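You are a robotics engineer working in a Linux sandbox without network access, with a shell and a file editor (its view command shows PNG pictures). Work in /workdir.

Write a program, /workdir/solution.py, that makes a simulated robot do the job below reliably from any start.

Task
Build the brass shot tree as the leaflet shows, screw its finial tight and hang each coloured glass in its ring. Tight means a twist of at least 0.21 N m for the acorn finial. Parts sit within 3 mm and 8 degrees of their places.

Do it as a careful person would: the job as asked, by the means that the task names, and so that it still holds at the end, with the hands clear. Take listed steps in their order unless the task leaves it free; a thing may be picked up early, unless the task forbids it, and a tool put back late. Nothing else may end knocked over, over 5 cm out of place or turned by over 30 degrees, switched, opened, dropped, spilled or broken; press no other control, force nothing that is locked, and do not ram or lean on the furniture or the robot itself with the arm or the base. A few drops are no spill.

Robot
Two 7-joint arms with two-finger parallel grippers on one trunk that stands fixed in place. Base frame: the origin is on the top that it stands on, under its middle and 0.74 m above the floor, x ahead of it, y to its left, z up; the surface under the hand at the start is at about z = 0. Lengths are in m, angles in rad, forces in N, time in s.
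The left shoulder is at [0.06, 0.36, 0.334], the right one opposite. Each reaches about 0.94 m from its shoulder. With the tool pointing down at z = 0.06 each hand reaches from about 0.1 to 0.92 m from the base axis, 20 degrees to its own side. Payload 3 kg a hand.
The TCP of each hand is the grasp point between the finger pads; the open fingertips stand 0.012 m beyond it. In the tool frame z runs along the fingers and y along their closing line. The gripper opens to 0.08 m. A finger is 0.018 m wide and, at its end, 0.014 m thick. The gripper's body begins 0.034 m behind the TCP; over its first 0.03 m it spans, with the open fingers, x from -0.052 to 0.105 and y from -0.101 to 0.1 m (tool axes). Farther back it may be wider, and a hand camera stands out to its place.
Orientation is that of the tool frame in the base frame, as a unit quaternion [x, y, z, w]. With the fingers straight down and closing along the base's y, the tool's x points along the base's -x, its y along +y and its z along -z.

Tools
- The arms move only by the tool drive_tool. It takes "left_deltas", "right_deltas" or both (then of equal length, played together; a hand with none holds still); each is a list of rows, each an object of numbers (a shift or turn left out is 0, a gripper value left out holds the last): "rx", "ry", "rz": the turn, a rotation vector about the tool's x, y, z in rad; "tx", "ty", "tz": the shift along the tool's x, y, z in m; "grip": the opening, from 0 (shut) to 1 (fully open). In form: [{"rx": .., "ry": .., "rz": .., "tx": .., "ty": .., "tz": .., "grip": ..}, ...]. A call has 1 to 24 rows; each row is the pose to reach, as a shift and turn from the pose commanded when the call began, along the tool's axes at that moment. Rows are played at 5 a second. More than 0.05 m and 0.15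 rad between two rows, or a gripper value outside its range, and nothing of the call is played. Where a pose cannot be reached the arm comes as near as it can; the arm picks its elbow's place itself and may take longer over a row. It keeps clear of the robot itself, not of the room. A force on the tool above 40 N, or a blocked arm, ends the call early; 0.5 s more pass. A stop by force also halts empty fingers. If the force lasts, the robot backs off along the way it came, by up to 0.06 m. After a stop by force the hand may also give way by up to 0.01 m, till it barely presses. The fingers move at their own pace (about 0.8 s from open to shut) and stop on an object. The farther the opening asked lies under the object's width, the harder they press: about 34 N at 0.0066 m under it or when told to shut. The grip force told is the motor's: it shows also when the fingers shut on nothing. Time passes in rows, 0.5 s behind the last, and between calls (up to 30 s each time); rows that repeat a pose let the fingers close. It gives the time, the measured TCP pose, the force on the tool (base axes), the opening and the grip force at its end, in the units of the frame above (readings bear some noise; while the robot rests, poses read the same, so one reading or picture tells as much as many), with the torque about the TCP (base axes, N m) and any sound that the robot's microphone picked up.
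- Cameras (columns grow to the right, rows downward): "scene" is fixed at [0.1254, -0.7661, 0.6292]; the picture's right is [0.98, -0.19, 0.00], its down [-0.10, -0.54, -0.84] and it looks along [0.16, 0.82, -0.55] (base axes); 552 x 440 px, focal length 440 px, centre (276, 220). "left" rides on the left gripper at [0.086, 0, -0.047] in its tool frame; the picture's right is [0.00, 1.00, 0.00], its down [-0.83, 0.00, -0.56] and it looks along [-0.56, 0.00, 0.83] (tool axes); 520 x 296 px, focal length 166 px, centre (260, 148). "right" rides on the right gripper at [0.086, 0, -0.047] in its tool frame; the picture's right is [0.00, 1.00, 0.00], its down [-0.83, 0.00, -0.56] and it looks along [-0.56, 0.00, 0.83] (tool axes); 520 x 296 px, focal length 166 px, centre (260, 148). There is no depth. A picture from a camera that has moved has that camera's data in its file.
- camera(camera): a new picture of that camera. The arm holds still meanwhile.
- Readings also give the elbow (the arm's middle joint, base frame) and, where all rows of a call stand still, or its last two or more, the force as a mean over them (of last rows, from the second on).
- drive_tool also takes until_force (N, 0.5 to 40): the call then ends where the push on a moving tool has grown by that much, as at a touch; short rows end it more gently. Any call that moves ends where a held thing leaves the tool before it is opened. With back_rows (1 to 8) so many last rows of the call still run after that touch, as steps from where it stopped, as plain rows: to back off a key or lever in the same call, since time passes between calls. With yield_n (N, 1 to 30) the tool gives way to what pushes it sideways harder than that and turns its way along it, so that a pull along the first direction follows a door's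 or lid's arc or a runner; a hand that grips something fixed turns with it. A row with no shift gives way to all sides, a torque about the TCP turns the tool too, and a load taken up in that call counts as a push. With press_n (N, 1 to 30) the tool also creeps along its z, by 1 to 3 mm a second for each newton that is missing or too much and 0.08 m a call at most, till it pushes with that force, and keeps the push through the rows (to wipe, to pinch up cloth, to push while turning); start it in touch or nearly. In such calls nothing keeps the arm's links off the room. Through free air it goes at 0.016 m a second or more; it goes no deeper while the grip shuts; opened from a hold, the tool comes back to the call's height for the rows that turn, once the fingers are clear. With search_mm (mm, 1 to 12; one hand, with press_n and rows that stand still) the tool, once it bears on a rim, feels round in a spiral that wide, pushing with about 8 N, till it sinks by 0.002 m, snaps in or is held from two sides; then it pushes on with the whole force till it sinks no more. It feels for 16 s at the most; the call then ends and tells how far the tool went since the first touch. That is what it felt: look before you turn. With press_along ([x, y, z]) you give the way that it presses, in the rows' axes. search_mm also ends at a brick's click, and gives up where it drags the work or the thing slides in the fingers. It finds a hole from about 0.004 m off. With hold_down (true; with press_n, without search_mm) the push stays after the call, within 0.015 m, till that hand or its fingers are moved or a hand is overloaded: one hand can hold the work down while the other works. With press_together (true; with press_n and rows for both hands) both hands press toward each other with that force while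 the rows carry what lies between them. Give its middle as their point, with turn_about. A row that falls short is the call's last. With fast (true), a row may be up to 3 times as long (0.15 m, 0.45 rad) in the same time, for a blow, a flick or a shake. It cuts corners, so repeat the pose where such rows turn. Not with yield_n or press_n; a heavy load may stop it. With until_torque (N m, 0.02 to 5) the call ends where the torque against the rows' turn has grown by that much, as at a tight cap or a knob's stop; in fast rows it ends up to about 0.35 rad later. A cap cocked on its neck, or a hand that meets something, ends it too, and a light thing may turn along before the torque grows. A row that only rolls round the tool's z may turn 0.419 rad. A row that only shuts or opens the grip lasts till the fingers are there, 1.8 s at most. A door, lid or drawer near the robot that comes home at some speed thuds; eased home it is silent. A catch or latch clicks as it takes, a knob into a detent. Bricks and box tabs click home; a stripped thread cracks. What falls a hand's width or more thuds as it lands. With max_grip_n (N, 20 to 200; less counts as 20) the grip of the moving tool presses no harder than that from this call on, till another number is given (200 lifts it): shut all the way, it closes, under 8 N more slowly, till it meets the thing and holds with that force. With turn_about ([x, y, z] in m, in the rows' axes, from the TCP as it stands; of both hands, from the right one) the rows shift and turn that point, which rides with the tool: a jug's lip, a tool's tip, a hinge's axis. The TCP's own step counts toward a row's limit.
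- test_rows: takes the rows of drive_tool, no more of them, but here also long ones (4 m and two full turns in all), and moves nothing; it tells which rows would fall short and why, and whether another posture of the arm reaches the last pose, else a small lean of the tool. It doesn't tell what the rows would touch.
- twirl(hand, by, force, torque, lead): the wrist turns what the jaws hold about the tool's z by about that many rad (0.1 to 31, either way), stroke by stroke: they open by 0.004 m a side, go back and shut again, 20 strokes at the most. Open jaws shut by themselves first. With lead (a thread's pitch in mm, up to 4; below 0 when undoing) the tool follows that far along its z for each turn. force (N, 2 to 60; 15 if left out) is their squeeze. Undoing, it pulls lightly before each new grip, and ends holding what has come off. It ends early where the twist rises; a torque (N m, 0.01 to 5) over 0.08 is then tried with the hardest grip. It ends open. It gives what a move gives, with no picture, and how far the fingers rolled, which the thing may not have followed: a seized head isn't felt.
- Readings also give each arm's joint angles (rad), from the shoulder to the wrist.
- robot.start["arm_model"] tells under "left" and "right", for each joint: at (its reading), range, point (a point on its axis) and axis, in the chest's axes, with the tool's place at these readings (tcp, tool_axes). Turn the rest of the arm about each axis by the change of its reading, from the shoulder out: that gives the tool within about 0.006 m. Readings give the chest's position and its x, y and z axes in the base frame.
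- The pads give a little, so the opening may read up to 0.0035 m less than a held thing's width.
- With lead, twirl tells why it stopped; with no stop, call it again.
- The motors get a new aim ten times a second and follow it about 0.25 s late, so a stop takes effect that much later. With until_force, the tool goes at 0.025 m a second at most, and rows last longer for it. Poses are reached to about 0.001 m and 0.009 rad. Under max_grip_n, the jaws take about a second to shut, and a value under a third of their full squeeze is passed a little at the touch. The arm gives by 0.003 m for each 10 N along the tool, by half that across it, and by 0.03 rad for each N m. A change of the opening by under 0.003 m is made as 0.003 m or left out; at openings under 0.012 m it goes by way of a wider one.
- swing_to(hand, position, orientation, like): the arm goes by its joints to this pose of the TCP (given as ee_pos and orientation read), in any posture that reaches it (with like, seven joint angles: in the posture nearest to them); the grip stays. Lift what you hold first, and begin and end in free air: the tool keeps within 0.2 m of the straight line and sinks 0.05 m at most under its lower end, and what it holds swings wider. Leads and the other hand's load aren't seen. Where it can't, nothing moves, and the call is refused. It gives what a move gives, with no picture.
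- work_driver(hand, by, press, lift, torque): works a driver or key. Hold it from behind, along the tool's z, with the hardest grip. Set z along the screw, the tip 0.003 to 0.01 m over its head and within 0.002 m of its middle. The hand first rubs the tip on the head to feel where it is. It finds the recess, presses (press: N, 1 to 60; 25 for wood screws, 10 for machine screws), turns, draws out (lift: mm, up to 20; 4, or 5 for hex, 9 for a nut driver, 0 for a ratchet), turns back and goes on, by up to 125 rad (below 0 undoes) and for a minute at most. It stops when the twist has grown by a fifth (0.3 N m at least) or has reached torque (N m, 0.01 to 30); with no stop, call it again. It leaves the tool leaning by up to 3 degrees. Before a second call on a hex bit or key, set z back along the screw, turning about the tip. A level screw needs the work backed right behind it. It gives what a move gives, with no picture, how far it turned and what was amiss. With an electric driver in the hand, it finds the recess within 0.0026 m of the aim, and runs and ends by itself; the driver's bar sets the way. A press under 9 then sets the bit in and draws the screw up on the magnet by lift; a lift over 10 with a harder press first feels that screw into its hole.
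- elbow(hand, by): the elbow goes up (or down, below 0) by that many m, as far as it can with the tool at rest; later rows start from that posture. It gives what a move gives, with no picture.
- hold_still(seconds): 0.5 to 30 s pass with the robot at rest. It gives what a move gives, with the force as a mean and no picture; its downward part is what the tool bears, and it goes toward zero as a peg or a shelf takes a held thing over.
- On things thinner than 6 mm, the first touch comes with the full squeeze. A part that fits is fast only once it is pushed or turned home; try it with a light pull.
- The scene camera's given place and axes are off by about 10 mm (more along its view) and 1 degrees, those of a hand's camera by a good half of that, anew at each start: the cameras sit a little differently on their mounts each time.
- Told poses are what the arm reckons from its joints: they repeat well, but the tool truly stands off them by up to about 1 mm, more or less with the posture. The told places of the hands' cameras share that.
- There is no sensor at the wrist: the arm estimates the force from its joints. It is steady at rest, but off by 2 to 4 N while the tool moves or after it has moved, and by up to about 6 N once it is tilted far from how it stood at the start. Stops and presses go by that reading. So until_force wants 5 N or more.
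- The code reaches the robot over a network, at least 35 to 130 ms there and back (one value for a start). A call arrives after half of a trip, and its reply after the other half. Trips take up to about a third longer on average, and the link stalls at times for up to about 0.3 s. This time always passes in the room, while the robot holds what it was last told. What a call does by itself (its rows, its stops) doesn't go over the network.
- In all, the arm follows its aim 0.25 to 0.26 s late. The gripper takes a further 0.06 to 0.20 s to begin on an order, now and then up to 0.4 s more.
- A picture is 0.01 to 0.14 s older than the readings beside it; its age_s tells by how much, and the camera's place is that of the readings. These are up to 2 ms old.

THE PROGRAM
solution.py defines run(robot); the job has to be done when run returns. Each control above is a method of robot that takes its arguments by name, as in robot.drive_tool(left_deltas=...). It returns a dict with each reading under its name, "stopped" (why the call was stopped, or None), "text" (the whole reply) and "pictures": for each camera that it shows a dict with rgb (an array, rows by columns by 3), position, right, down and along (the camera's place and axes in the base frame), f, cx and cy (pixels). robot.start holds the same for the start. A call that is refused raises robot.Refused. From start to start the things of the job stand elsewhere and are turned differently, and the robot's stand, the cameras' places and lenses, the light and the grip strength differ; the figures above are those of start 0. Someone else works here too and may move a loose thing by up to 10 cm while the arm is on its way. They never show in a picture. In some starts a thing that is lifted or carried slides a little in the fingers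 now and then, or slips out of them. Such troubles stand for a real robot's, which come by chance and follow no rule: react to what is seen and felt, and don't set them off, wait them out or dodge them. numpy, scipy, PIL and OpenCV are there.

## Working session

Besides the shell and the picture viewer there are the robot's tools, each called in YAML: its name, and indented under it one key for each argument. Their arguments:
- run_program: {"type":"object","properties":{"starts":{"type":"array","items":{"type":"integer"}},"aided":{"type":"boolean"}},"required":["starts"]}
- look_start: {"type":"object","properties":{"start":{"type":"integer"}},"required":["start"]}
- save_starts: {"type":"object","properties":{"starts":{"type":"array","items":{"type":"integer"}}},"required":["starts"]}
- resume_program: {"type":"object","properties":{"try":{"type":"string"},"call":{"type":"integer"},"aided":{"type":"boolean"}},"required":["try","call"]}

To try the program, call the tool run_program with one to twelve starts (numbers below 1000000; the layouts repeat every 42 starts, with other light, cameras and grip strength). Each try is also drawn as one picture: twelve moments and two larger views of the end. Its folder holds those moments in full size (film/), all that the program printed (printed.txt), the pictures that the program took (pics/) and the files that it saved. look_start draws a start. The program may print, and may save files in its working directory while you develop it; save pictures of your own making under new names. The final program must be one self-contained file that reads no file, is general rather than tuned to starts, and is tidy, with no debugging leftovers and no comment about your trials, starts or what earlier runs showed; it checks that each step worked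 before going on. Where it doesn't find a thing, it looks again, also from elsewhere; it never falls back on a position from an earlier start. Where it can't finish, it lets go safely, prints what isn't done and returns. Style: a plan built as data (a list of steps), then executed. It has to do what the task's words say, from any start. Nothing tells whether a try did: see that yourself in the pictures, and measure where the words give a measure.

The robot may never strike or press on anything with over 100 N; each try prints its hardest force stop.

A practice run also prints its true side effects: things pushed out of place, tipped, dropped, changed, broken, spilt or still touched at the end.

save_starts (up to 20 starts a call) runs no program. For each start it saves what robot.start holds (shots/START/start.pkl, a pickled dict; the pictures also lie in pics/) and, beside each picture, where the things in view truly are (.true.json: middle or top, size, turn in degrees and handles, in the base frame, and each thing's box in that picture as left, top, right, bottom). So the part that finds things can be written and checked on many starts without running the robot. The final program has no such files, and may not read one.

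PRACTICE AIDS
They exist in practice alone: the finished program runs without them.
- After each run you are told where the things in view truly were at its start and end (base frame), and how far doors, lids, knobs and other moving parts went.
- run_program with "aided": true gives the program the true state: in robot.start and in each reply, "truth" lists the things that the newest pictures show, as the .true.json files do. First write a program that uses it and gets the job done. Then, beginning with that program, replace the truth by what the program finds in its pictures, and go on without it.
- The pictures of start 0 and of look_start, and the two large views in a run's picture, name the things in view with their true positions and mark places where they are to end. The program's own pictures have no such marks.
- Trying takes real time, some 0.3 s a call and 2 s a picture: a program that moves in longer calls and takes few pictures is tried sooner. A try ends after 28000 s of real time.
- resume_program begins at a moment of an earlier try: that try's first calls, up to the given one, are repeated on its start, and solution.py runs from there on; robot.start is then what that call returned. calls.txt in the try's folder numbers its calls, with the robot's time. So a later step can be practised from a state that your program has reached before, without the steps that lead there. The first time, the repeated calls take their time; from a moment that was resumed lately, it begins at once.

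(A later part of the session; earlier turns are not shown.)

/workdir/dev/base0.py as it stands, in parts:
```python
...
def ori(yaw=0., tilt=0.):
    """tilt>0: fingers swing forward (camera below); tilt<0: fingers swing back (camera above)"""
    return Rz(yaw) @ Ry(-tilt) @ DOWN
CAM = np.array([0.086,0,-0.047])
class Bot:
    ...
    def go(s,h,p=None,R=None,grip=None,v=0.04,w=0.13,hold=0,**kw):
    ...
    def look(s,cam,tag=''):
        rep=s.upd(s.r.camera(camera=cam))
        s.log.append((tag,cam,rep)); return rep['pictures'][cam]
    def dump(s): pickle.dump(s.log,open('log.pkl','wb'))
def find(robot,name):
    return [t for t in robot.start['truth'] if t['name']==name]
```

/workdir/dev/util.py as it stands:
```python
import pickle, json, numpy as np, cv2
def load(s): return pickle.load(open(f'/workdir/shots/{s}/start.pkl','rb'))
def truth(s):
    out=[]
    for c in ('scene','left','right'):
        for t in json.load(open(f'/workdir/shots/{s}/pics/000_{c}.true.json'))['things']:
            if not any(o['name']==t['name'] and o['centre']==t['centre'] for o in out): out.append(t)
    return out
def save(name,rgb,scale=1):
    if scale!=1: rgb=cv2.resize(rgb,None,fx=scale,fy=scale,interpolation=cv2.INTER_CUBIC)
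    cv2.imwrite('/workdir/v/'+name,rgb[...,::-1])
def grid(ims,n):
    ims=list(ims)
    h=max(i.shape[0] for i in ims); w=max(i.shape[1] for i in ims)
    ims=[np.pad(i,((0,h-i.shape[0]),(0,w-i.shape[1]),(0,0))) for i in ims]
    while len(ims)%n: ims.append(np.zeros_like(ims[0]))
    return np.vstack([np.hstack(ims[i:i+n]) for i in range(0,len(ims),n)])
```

View /workdir/runs/005_start3/film.png

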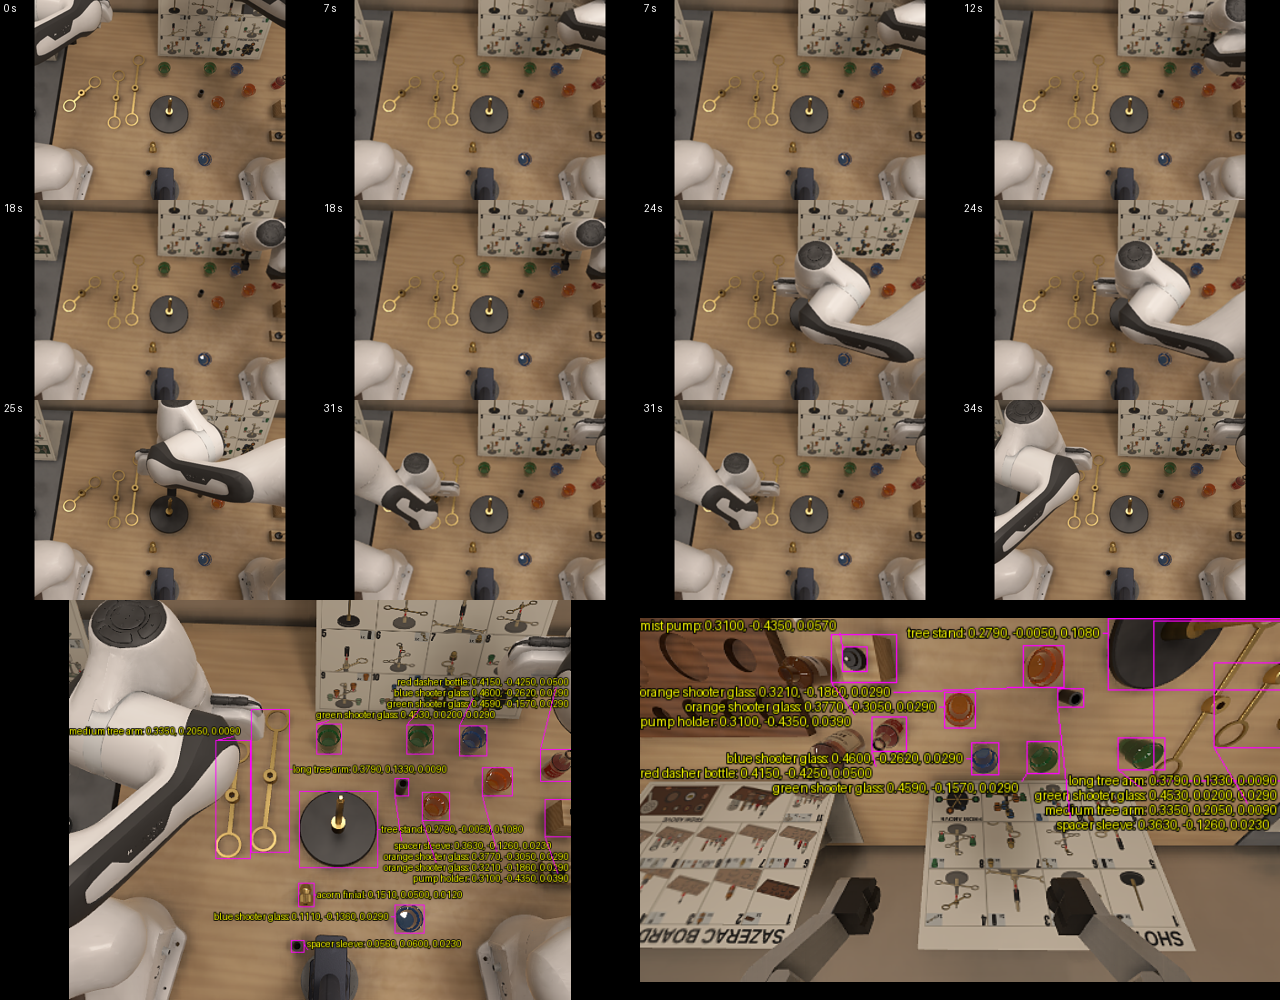

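```bash
cd /workdir/dev; python3 -c "
from util import *
L=pickle.load(open('../runs/005_start3/log.pkl','rb'))
ims=[r['pictures'][c]['rgb'] for t,c,r in L]
save('a.png',grid([i[::-1,::-1][60:] for i in ims[:6]],2),1.9)
save('b.png',grid([i for i in ims[6:9]+ims[10:]],2),1.9)
print(L[-1][2]['truth'])
"
```

```text
[{'name': 'tree stand', 'centre': [0.279, -0.005, 0.108], 'size': [0.15, 0.15, 0.216], 'yaw': -84.0, 'tilt': 0, 'foot_top_z': [0.0, 0.216]}, {'name': 'long tree arm', 'centre': [0.379, 0.133, 0.009], 'size': [0.302, 0.049, 0.018], 'yaw': -2.0, 'tilt': 0, 'foot_top_z': [0.0, 0.018]}, {'name': 'spacer sleeve', 'centre': [0.056, 0.06, 0.023], 'size': [0.021, 0.02, 0.046], 'yaw': 155.0, 'tilt': 0, 'foot_top_z': [0.0, 0.046]}, {'name': 'green shooter glass', 'centre': [0.453, 0.02, 0.029], 'size': [0.048, 0.048, 0.058], 'yaw': -34.0, 'tilt': 0, 'foot_top_z': [0.0, 0.058]}, {'name': 'green shooter glass', 'centre': [0.459, -0.157, 0.029], 'size': [0.048, 0.048, 0.058], 'yaw': 46.0, 'tilt': 0, 'foot_top_z': [0.0, 0.058]}, {'name': 'medium tree arm', 'centre': [0.335, 0.205, 0.009], 'size': [0.244, 0.049, 0.018], 'yaw': 0.0, 'tilt': 0, 'foot_top_z': [0.0, 0.018]}, {'name': 'spacer sleeve', 'centre': [0.363, -0.126, 0.023], 'size': [0.021, 0.02, 0.046], 'yaw': -109.0, 'tilt': 0, 'foot_top_z': [0.0, 0.046]}, {'name': 'orange shooter glass', 'centre': [0.377, -0.305, 0.029], 'size': [0.048, 0.048, 0.058], 'yaw': -46.0, 'tilt': 0, 'foot_top_z': [0.0, 0.058]}, {'name': 'orange shooter glass', 'centre': [0.321, -0.186, 0.029], 'size': [0.048, 0.048, 0.058], 'yaw': -157.0, 'tilt': 0, 'foot_top_z': [0.0, 0.058]}, {'name': 'short tree arm', 'centre': [0.349, 0.344, 0.009], 'size': [0.186, 0.049, 0.018], 'yaw': 139.0, 'tilt': 0, 'foot_top_z': [0.0, 0.018]}, {'name': 'blue shooter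 glass', 'centre': [0.46, -0.262, 0.029], 'size': [0.048, 0.048, 0.058], 'yaw': 106.0, 'tilt': 0, 'foot_top_z': [0.0, 0.058]}, {'name': 'blue shooter glass', 'centre': [0.111, -0.136, 0.029], 'size': [0.048, 0.048, 0.058], 'yaw': 131.0, 'tilt': 0, 'foot_top_z': [0.0, 0.058]}, {'name': 'acorn finial', 'centre': [0.151, 0.05, 0.012], 'size': [0.028, 0.028, 0.042], 'yaw': 57.0, 'tilt': 101, 'foot_top_z': [-0.009, 0.033]}, {'name': 'red dasher bottle', 'centre': [0.415, -0.425, 0.05], 'size': [0.038, 0.038, 0.1], 'yaw': -90.0, 'tilt': 0, 'foot_top_z': [0.0, 0.1]}, {'name': 'absinthe glass', 'centre': [0.37, 0.545, 0.053], 'size': [0.062, 0.06, 0.105], 'yaw': -90.0, 'tilt': 0, 'foot_top_z': [0.0, 0.105]}, {'name': 'pewter saucer', 'centre': [0.26, 0.545, 0.007], 'size': [0.058, 0.058, 0.014], 'yaw': -90.0, 'tilt': 0, 'foot_top_z': [0.0, 0.014]}]
```

View /workdir/v/a.png

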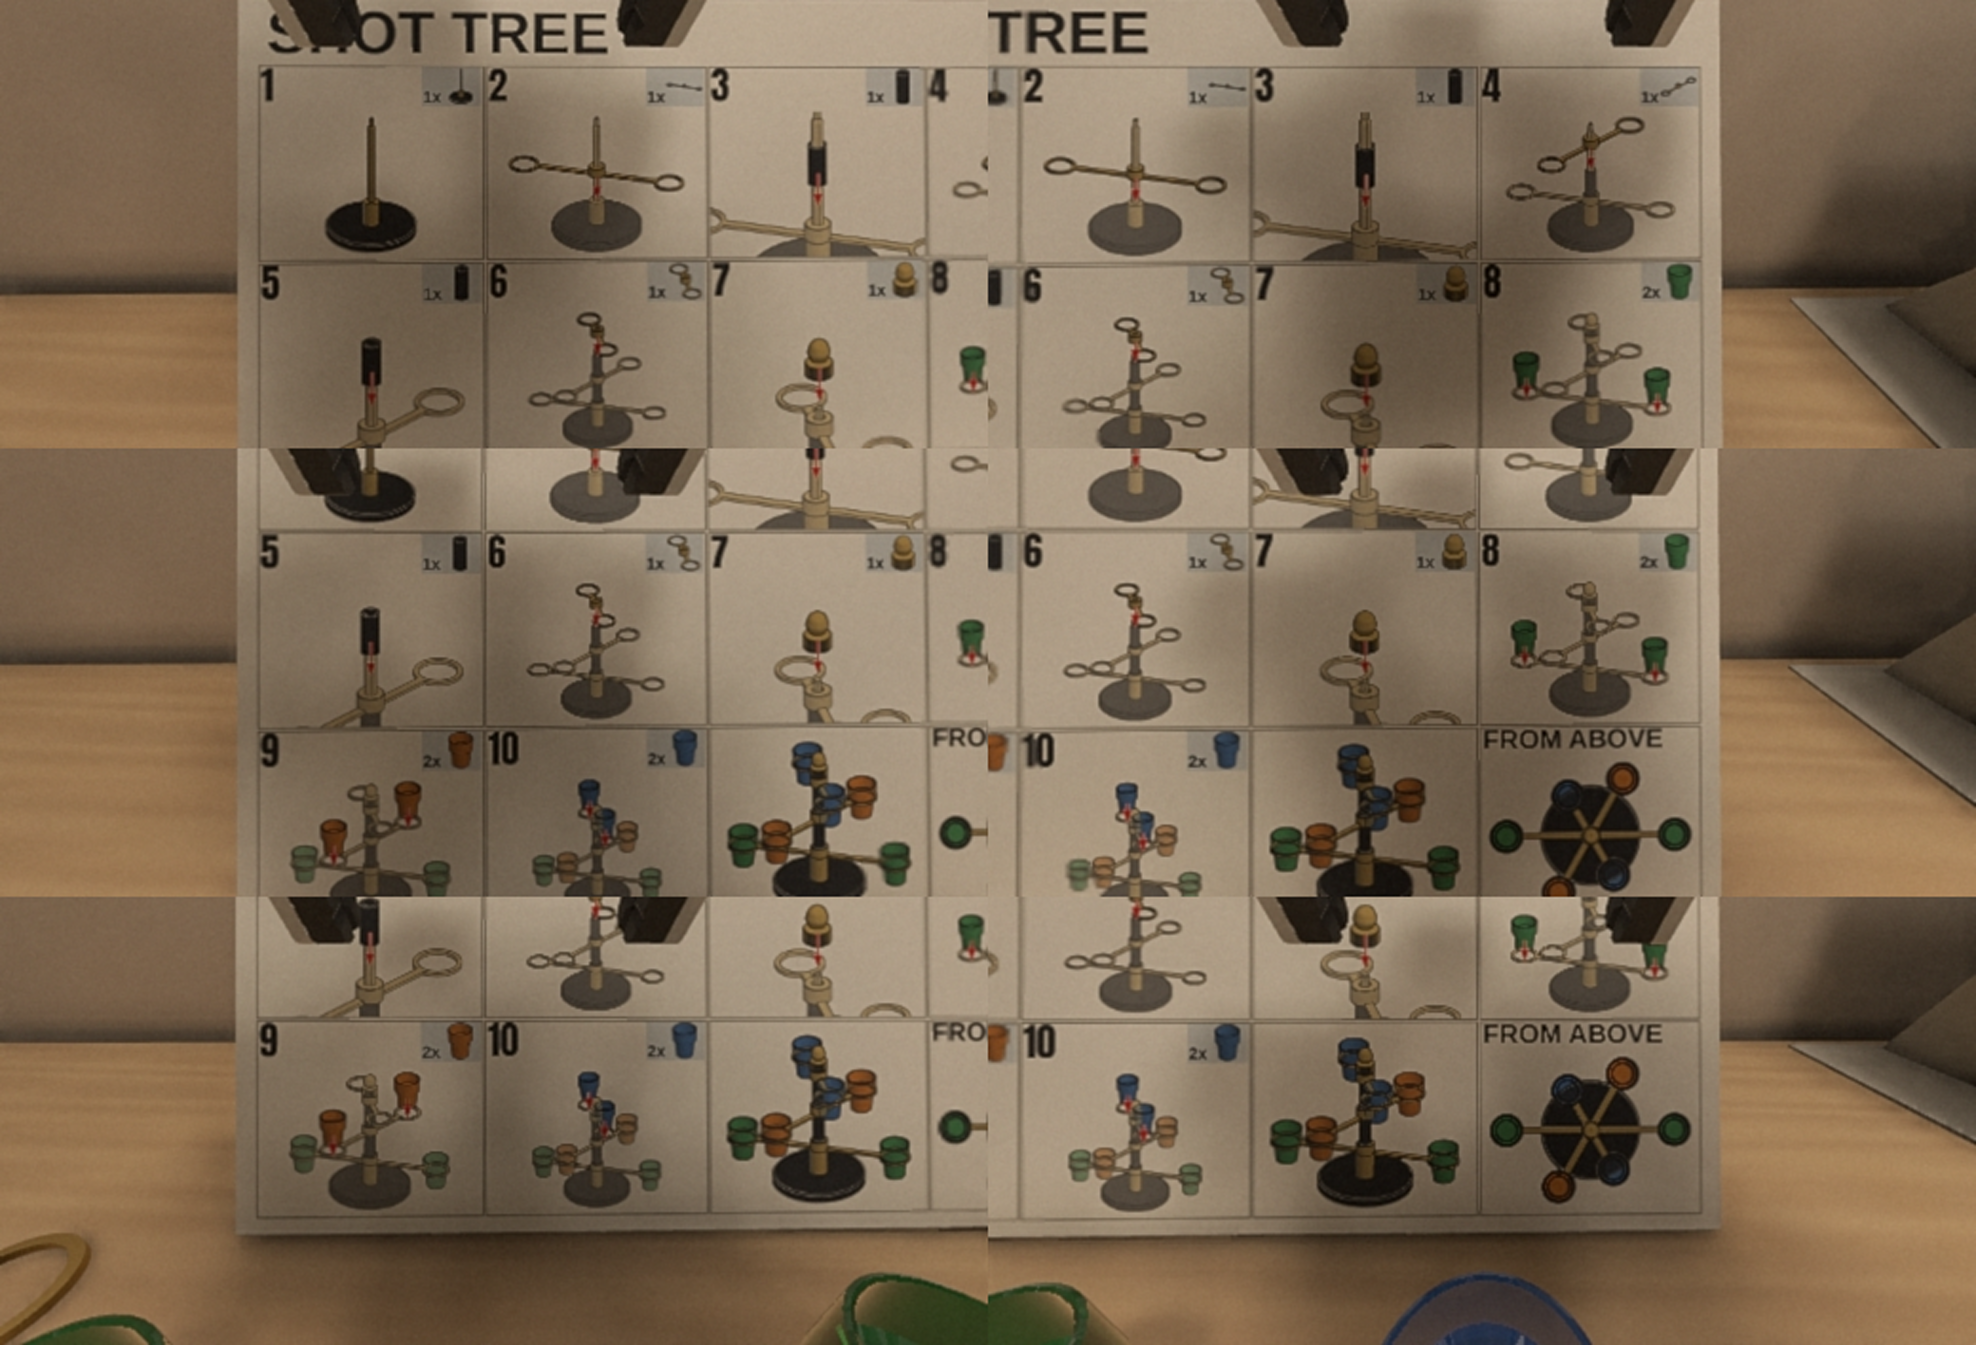

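View /workdir/v/b.png

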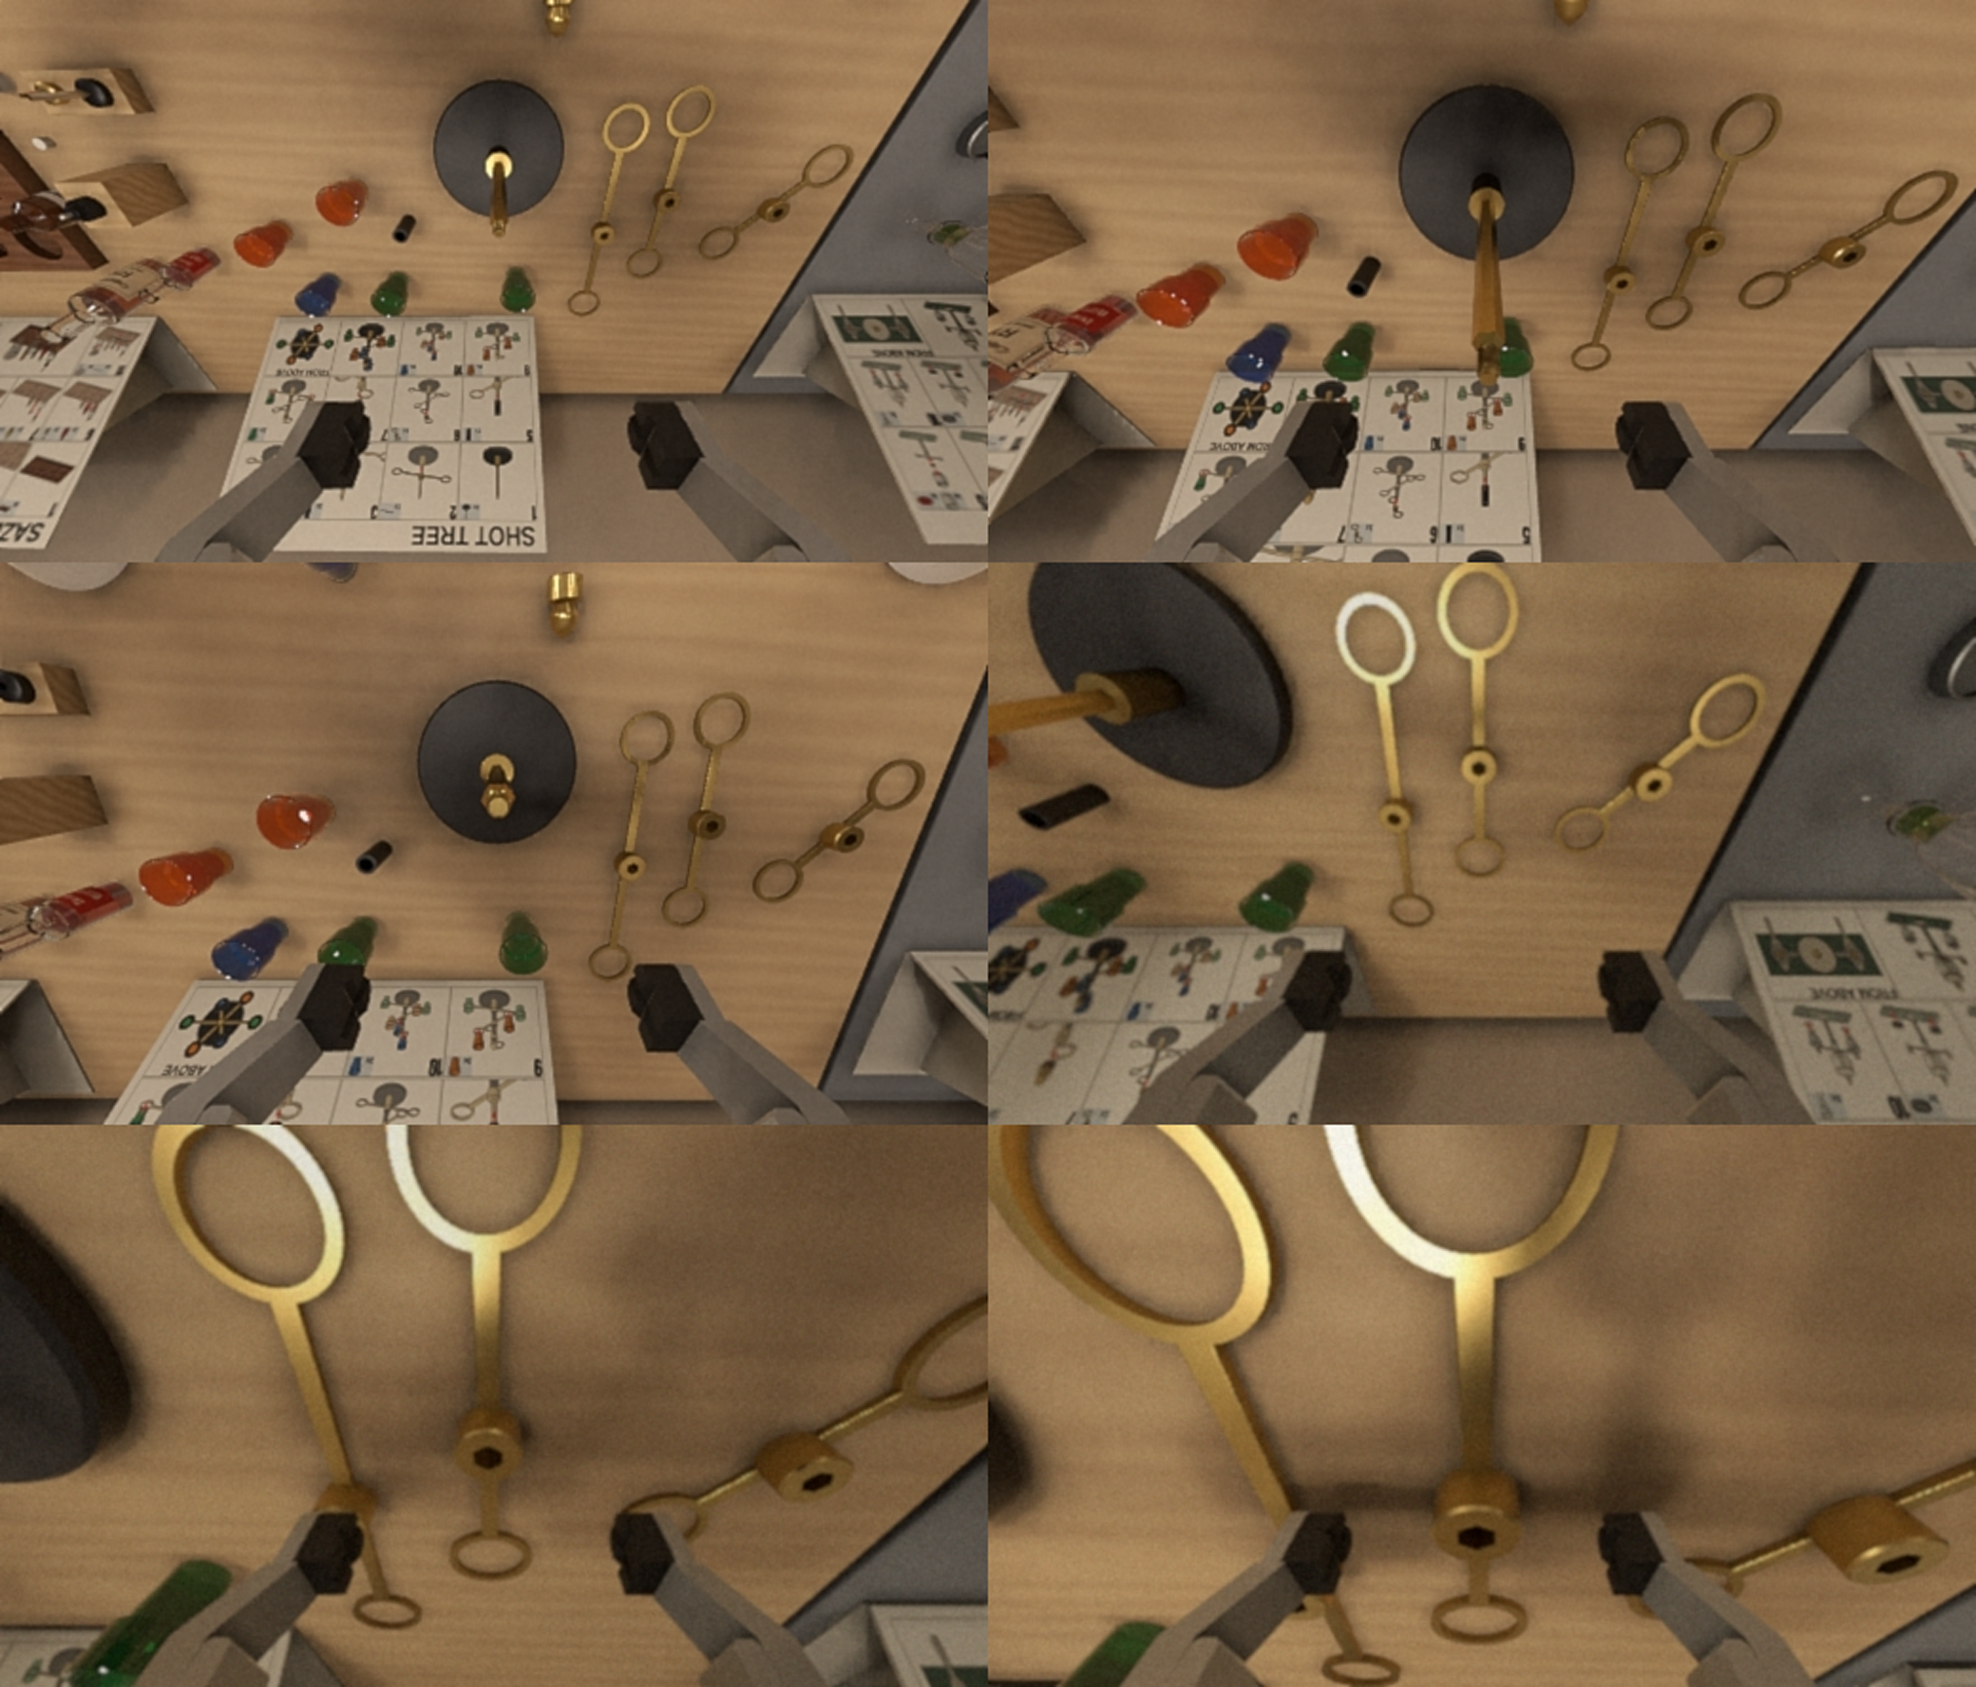

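```bash
cd /workdir; cat > dev/e2.py <<'E'
def campose(b,h,P,yaw,tilt):
    R=ori(yaw,tilt); return np.array(P)-R@CAM,R
def run(robot):
    b=Bot(robot)
    S=np.array(find(robot,'tree stand')[0]['centre'])
    b.go('left',[0.40,0.50,0.35])
    for p,yaw,tilt in [([0.4,-0.1,0.33],0,0),([0.35,-0.1,0.33],0.8,0),([0.35,-0.1,0.33],1.6,-0.3),([0.42,-0.15,0.3],-0.7,-0.3),([0.42,-0.15,0.2],0,-0.3),([0.42,-0.15,0.33],0,0.3)]:
        b.go('right',p,ori(yaw,tilt)); b.look('right','cal')
    b.go('right',[0.33,-0.1,0.35],ori(1.57,0.5))
    for yaw,d,z in [(1.57,0.05,0.215),(1.75,0.05,0.215),(1.92,0.05,0.215),(1.92,0.09,0.2),(1.92,0.17,0.13)]:
        P=[S[0]-d*np.cos(yaw),S[1]-d*np.sin(yaw),z]
        b.go('right',*campose(b,'right',P,yaw,np.radians(56))); b.look('right','post')
    b.go('right',[0.33,-0.1,0.35],ori(1.57,0.3))
    for dz in (0.05,0.035):
        b.go('right',*campose(b,'right',[S[0],S[1],0.216+dz+0.03],1.57,-0.5)); b.look('right','posttop')
    b.go('right',[0.33,-0.1,0.35],ori(1.57,0.))
    b.go('right',[0.33,-0.2,0.3],ori(0,0.))
    # sleeve and glass
    for x,y,z in [(0.363,-0.126,0.08),(0.363+0.06,-0.126,0.08),(0.377,-0.305,0.09),(0.377-0.04,-0.305,0.09)]:
        b.go('right',[x,y,0.15]);b.go('right',[x,y,z]); b.look('right','part'); b.go('right',[x,y,0.15])
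    b.go('right',[0.33,-0.2,0.3])
    b.go('right',[0.151,0.05,0.3],ori(1.5,0))
    b.go('right',[0.151,0.05,0.1],ori(1.5,0)); b.look('right','fin')
    b.go('right',[0.151,0.05,0.04],ori(1.5,0)); b.look('right','fin')
    b.go('right',[0.151,0.09,0.04],ori(1.5,0)); b.look('right','fin'); b.look('scene')
    b.go('right',[0.151,0.05,0.3],ori(1.5,0))
    b.dump()
E
cat dev/base0.py dev/e2.py > solution.py
```

```text
(no output)
```

run_program:
  starts: [3]
  aided: true

```text
start 3: the program ran to its end; ended at 63 s after 57 calls; force stops 0; side effects: none; picture: runs/006_start3/film.png
truly, at the start (base frame, m): tree stand middle [0.279, -0.005, 0.108], turned -84.0 degrees; long tree arm middle [0.379, 0.133, 0.009], turned -2.0 degrees; spacer sleeve middle [0.056, 0.06, 0.023], turned 155.0 degrees; green shooter glass middle [0.453, 0.02, 0.029], turned -34.0 degrees; green shooter glass middle [0.459, -0.157, 0.029], turned 46.0 degrees; medium tree arm middle [0.335, 0.205, 0.009], turned 0.0 degrees; spacer sleeve middle [0.363, -0.126, 0.023], turned -109.0 degrees; orange shooter glass middle [0.377, -0.305, 0.029], turned -46.0 degrees; orange shooter glass middle [0.321, -0.186, 0.029], turned -157.0 degrees; short tree arm middle [0.349, 0.344, 0.009], turned 139.0 degrees; blue shooter glass middle [0.46, -0.262, 0.029], turned 106.0 degrees; blue shooter glass middle [0.111, -0.136, 0.029], turned 131.0 degrees; acorn finial middle [0.151, 0.05, 0.012], turned 57.0 degrees; shot tree leaflet middle [0.624, -0.16, 0.133], turned -90.0 degrees; absinthe glass middle [0.37, 0.545, 0.053], turned -90.0 degrees; red dasher bottle middle [0.415, -0.425, 0.05], turned -90.0 degrees
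truly, at the end (base frame, m): tree stand middle [0.279, -0.005, 0.108], turned -84.0 degrees; long tree arm middle [0.379, 0.133, 0.009], turned -2.0 degrees; spacer sleeve middle [0.056, 0.06, 0.023], turned 155.0 degrees; green shooter glass middle [0.453, 0.02, 0.029], turned -34.0 degrees; green shooter glass middle [0.411, -0.175, 0.029], turned 48.0 degrees; medium tree arm middle [0.335, 0.205, 0.009], turned 0.0 degrees; spacer sleeve middle [0.363, -0.126, 0.023], turned -109.0 degrees; orange shooter glass middle [0.377, -0.305, 0.029], turned -46.0 degrees; orange shooter glass middle [0.321, -0.186, 0.029], turned -157.0 degrees; short tree arm middle [0.349, 0.344, 0.009], turned 139.0 degrees; blue shooter glass middle [0.46, -0.262, 0.029], turned 106.0 degrees; acorn finial middle [0.151, 0.05, 0.012], turned 57.0 degrees; absinthe glass middle [0.37, 0.545, 0.053], turned -90.0 degrees; absinthe glass middle [0.37, 0.645, 0.053], turned -90.0 degrees; fountain leaflet middle [0.583, 0.68, 0.133], turned -90.0 degrees; pewter saucer middle [0.26, 0.545, 0.007], turned -90.0 degrees
 deg [ 0.24  0.08 -0.12] F [0.5, -0.7, -0.6] gap 0.08 0.2 stop None t 32.4
right go [ 0.33 -0.2   0.3 ] err mm [ 0.2 -0.5  0.1] deg [ 0.11  0.   -0.23] F [0.0, -1.1, 0.8] gap 0.08 0.0 stop None t 35.5
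right go [ 0.363 -0.126  0.15 ] err mm [-0.7  0.  -0.6] deg [ 0.    0.11 -0.  ] F [0.8, -0.9, 0.8] gap 0.08 0.1 stop None t 37.1
right go [ 0.363 -0.126  0.08 ] err mm [ 0.8 -0.5  0.2] deg [ 0.11  0.   -0.  ] F [0.9, -0.6, 1.2] gap 0.08 0.1 stop None t 38.1
right go [ 0.363 -0.126  0.15 ] err mm [-0.1 -0.5  0.2] deg [ 0.11  0.   -0.  ] F [-0.1, -1.2, -1.0] gap 0.08 0.1 stop None t 39.4
right go [ 0.423 -0.126  0.15 ] err mm [-0.1 -1.  -0.7] deg [0.11 0.23 0.11] F [0.2, -0.4, 1.1] gap 0.08 0.0 stop None t 40.4
right go [ 0.423 -0.126  0.08 ] err mm [0.2 0.1 0.3] deg [ 0.11  0.   -0.  ] F [0.3, -1.3, 0.3] gap 0.08 0.0 stop None t 41.4
right go [ 0.423 -0.126  0.15 ] err mm [ 0.2 -0.3 -0.3] deg [ 0.11 -0.11 -0.  ] F [1.7, -1.4, -0.4] gap 0.08 0.0 stop None t 42.7
right go [ 0.377 -0.305  0.15 ] err mm [-0.8  0.1 -0.3] deg [ 0.23  0.   -0.  ] F [0.2, -0.9, 0.1] gap 0.08 0.1 stop None t 44.5
right go [ 0.377 -0.305  0.09 ] err mm [ 0.  -0.4  0.3] deg [0.11 0.   0.11] F [1.3, -1.1, 1.1] gap 0.08 0.1 stop None t 45.6
right go [ 0.377 -0.305  0.15 ] err mm [-0.4 -0.2 -0.4] deg [ 0.11  0.   -0.  ] F [1.3, -1.9, -0.4] gap 0.08 0.1 stop None t 46.7
right go [ 0.337 -0.305  0.15 ] err mm [ 0.3 -0.3  0.1] deg [ 0.   -0.11 -0.  ] F [0.7, -1.7, 0.5] gap 0.08 0.1 stop None t 48.3
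right go [ 0.337 -0.305  0.09 ] err mm [ 0.4 -0.5  0.3] deg [ 0.11  0.11 -0.  ] F [-0.2, -0.8, 2.2] gap 0.08 0.1 stop None t 49.3
right go [ 0.337 -0.305  0.15 ] err mm [0.7 0.6 0. ] deg [ 0.11  0.   -0.  ] F [0.6, -0.1, -0.8] gap 0.08 0.2 stop None t 51.2
right go [ 0.33 -0.2   0.3 ] err mm [ 0.1 -0.2  0.2] deg [ 0.11  0.   -0.  ] F [-0.1, -1.0, 0.0] gap 0.08 0.1 stop None t 53.5
right go [0.151 0.05  0.3  ] err mm [ 0.1 -0.6 -0.3] deg [-0.25 -0.07  0.25] F [0.6, -1.2, 0.1] gap 0.08 0.0 stop None t 56.5
right go [0.151 0.05  0.1  ] err mm [ 1.  -0.6 -0.3] deg [-0.16  0.01  0.08] F [0.6, -1.3, 1.1] gap 0.08 0.1 stop None t 58.1
right go [0.151 0.05  0.04 ] err mm [ 0.7 -0.8 -0.8] deg [-0.16  0.01  0.08] F [0.1, -1.7, 0.4] gap 0.08 0.0 stop None t 59.6
right go [0.151 0.09  0.04 ] err mm [ 1.3 -0.5  0. ] deg [-0.25 -0.07  0.08] F [0.6, -1.7, 0.6] gap 0.08 0.1 stop None t 60.4
right go [0.151 0.05  0.3  ] err mm [ 0.2  0.6 -0.7] deg [-0.16  0.01  0.08] F [-0.9, 0.0, 0.4] gap 0.08 0.0 stop None t 63.4
```

```bash
cd /workdir/dev; python3 -c "
from util import *
L=pickle.load(open('../runs/006_start3/log.pkl','rb'))
ims=[r['pictures'][c]['rgb'] for t,c,r in L]
save('a.png',grid([i[::-1,::-1] for i in ims[6:13]],2),1.6)
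save('b.png',grid([i for i in ims[13:]],2),1.6)
"
```

```text
(no output)
```

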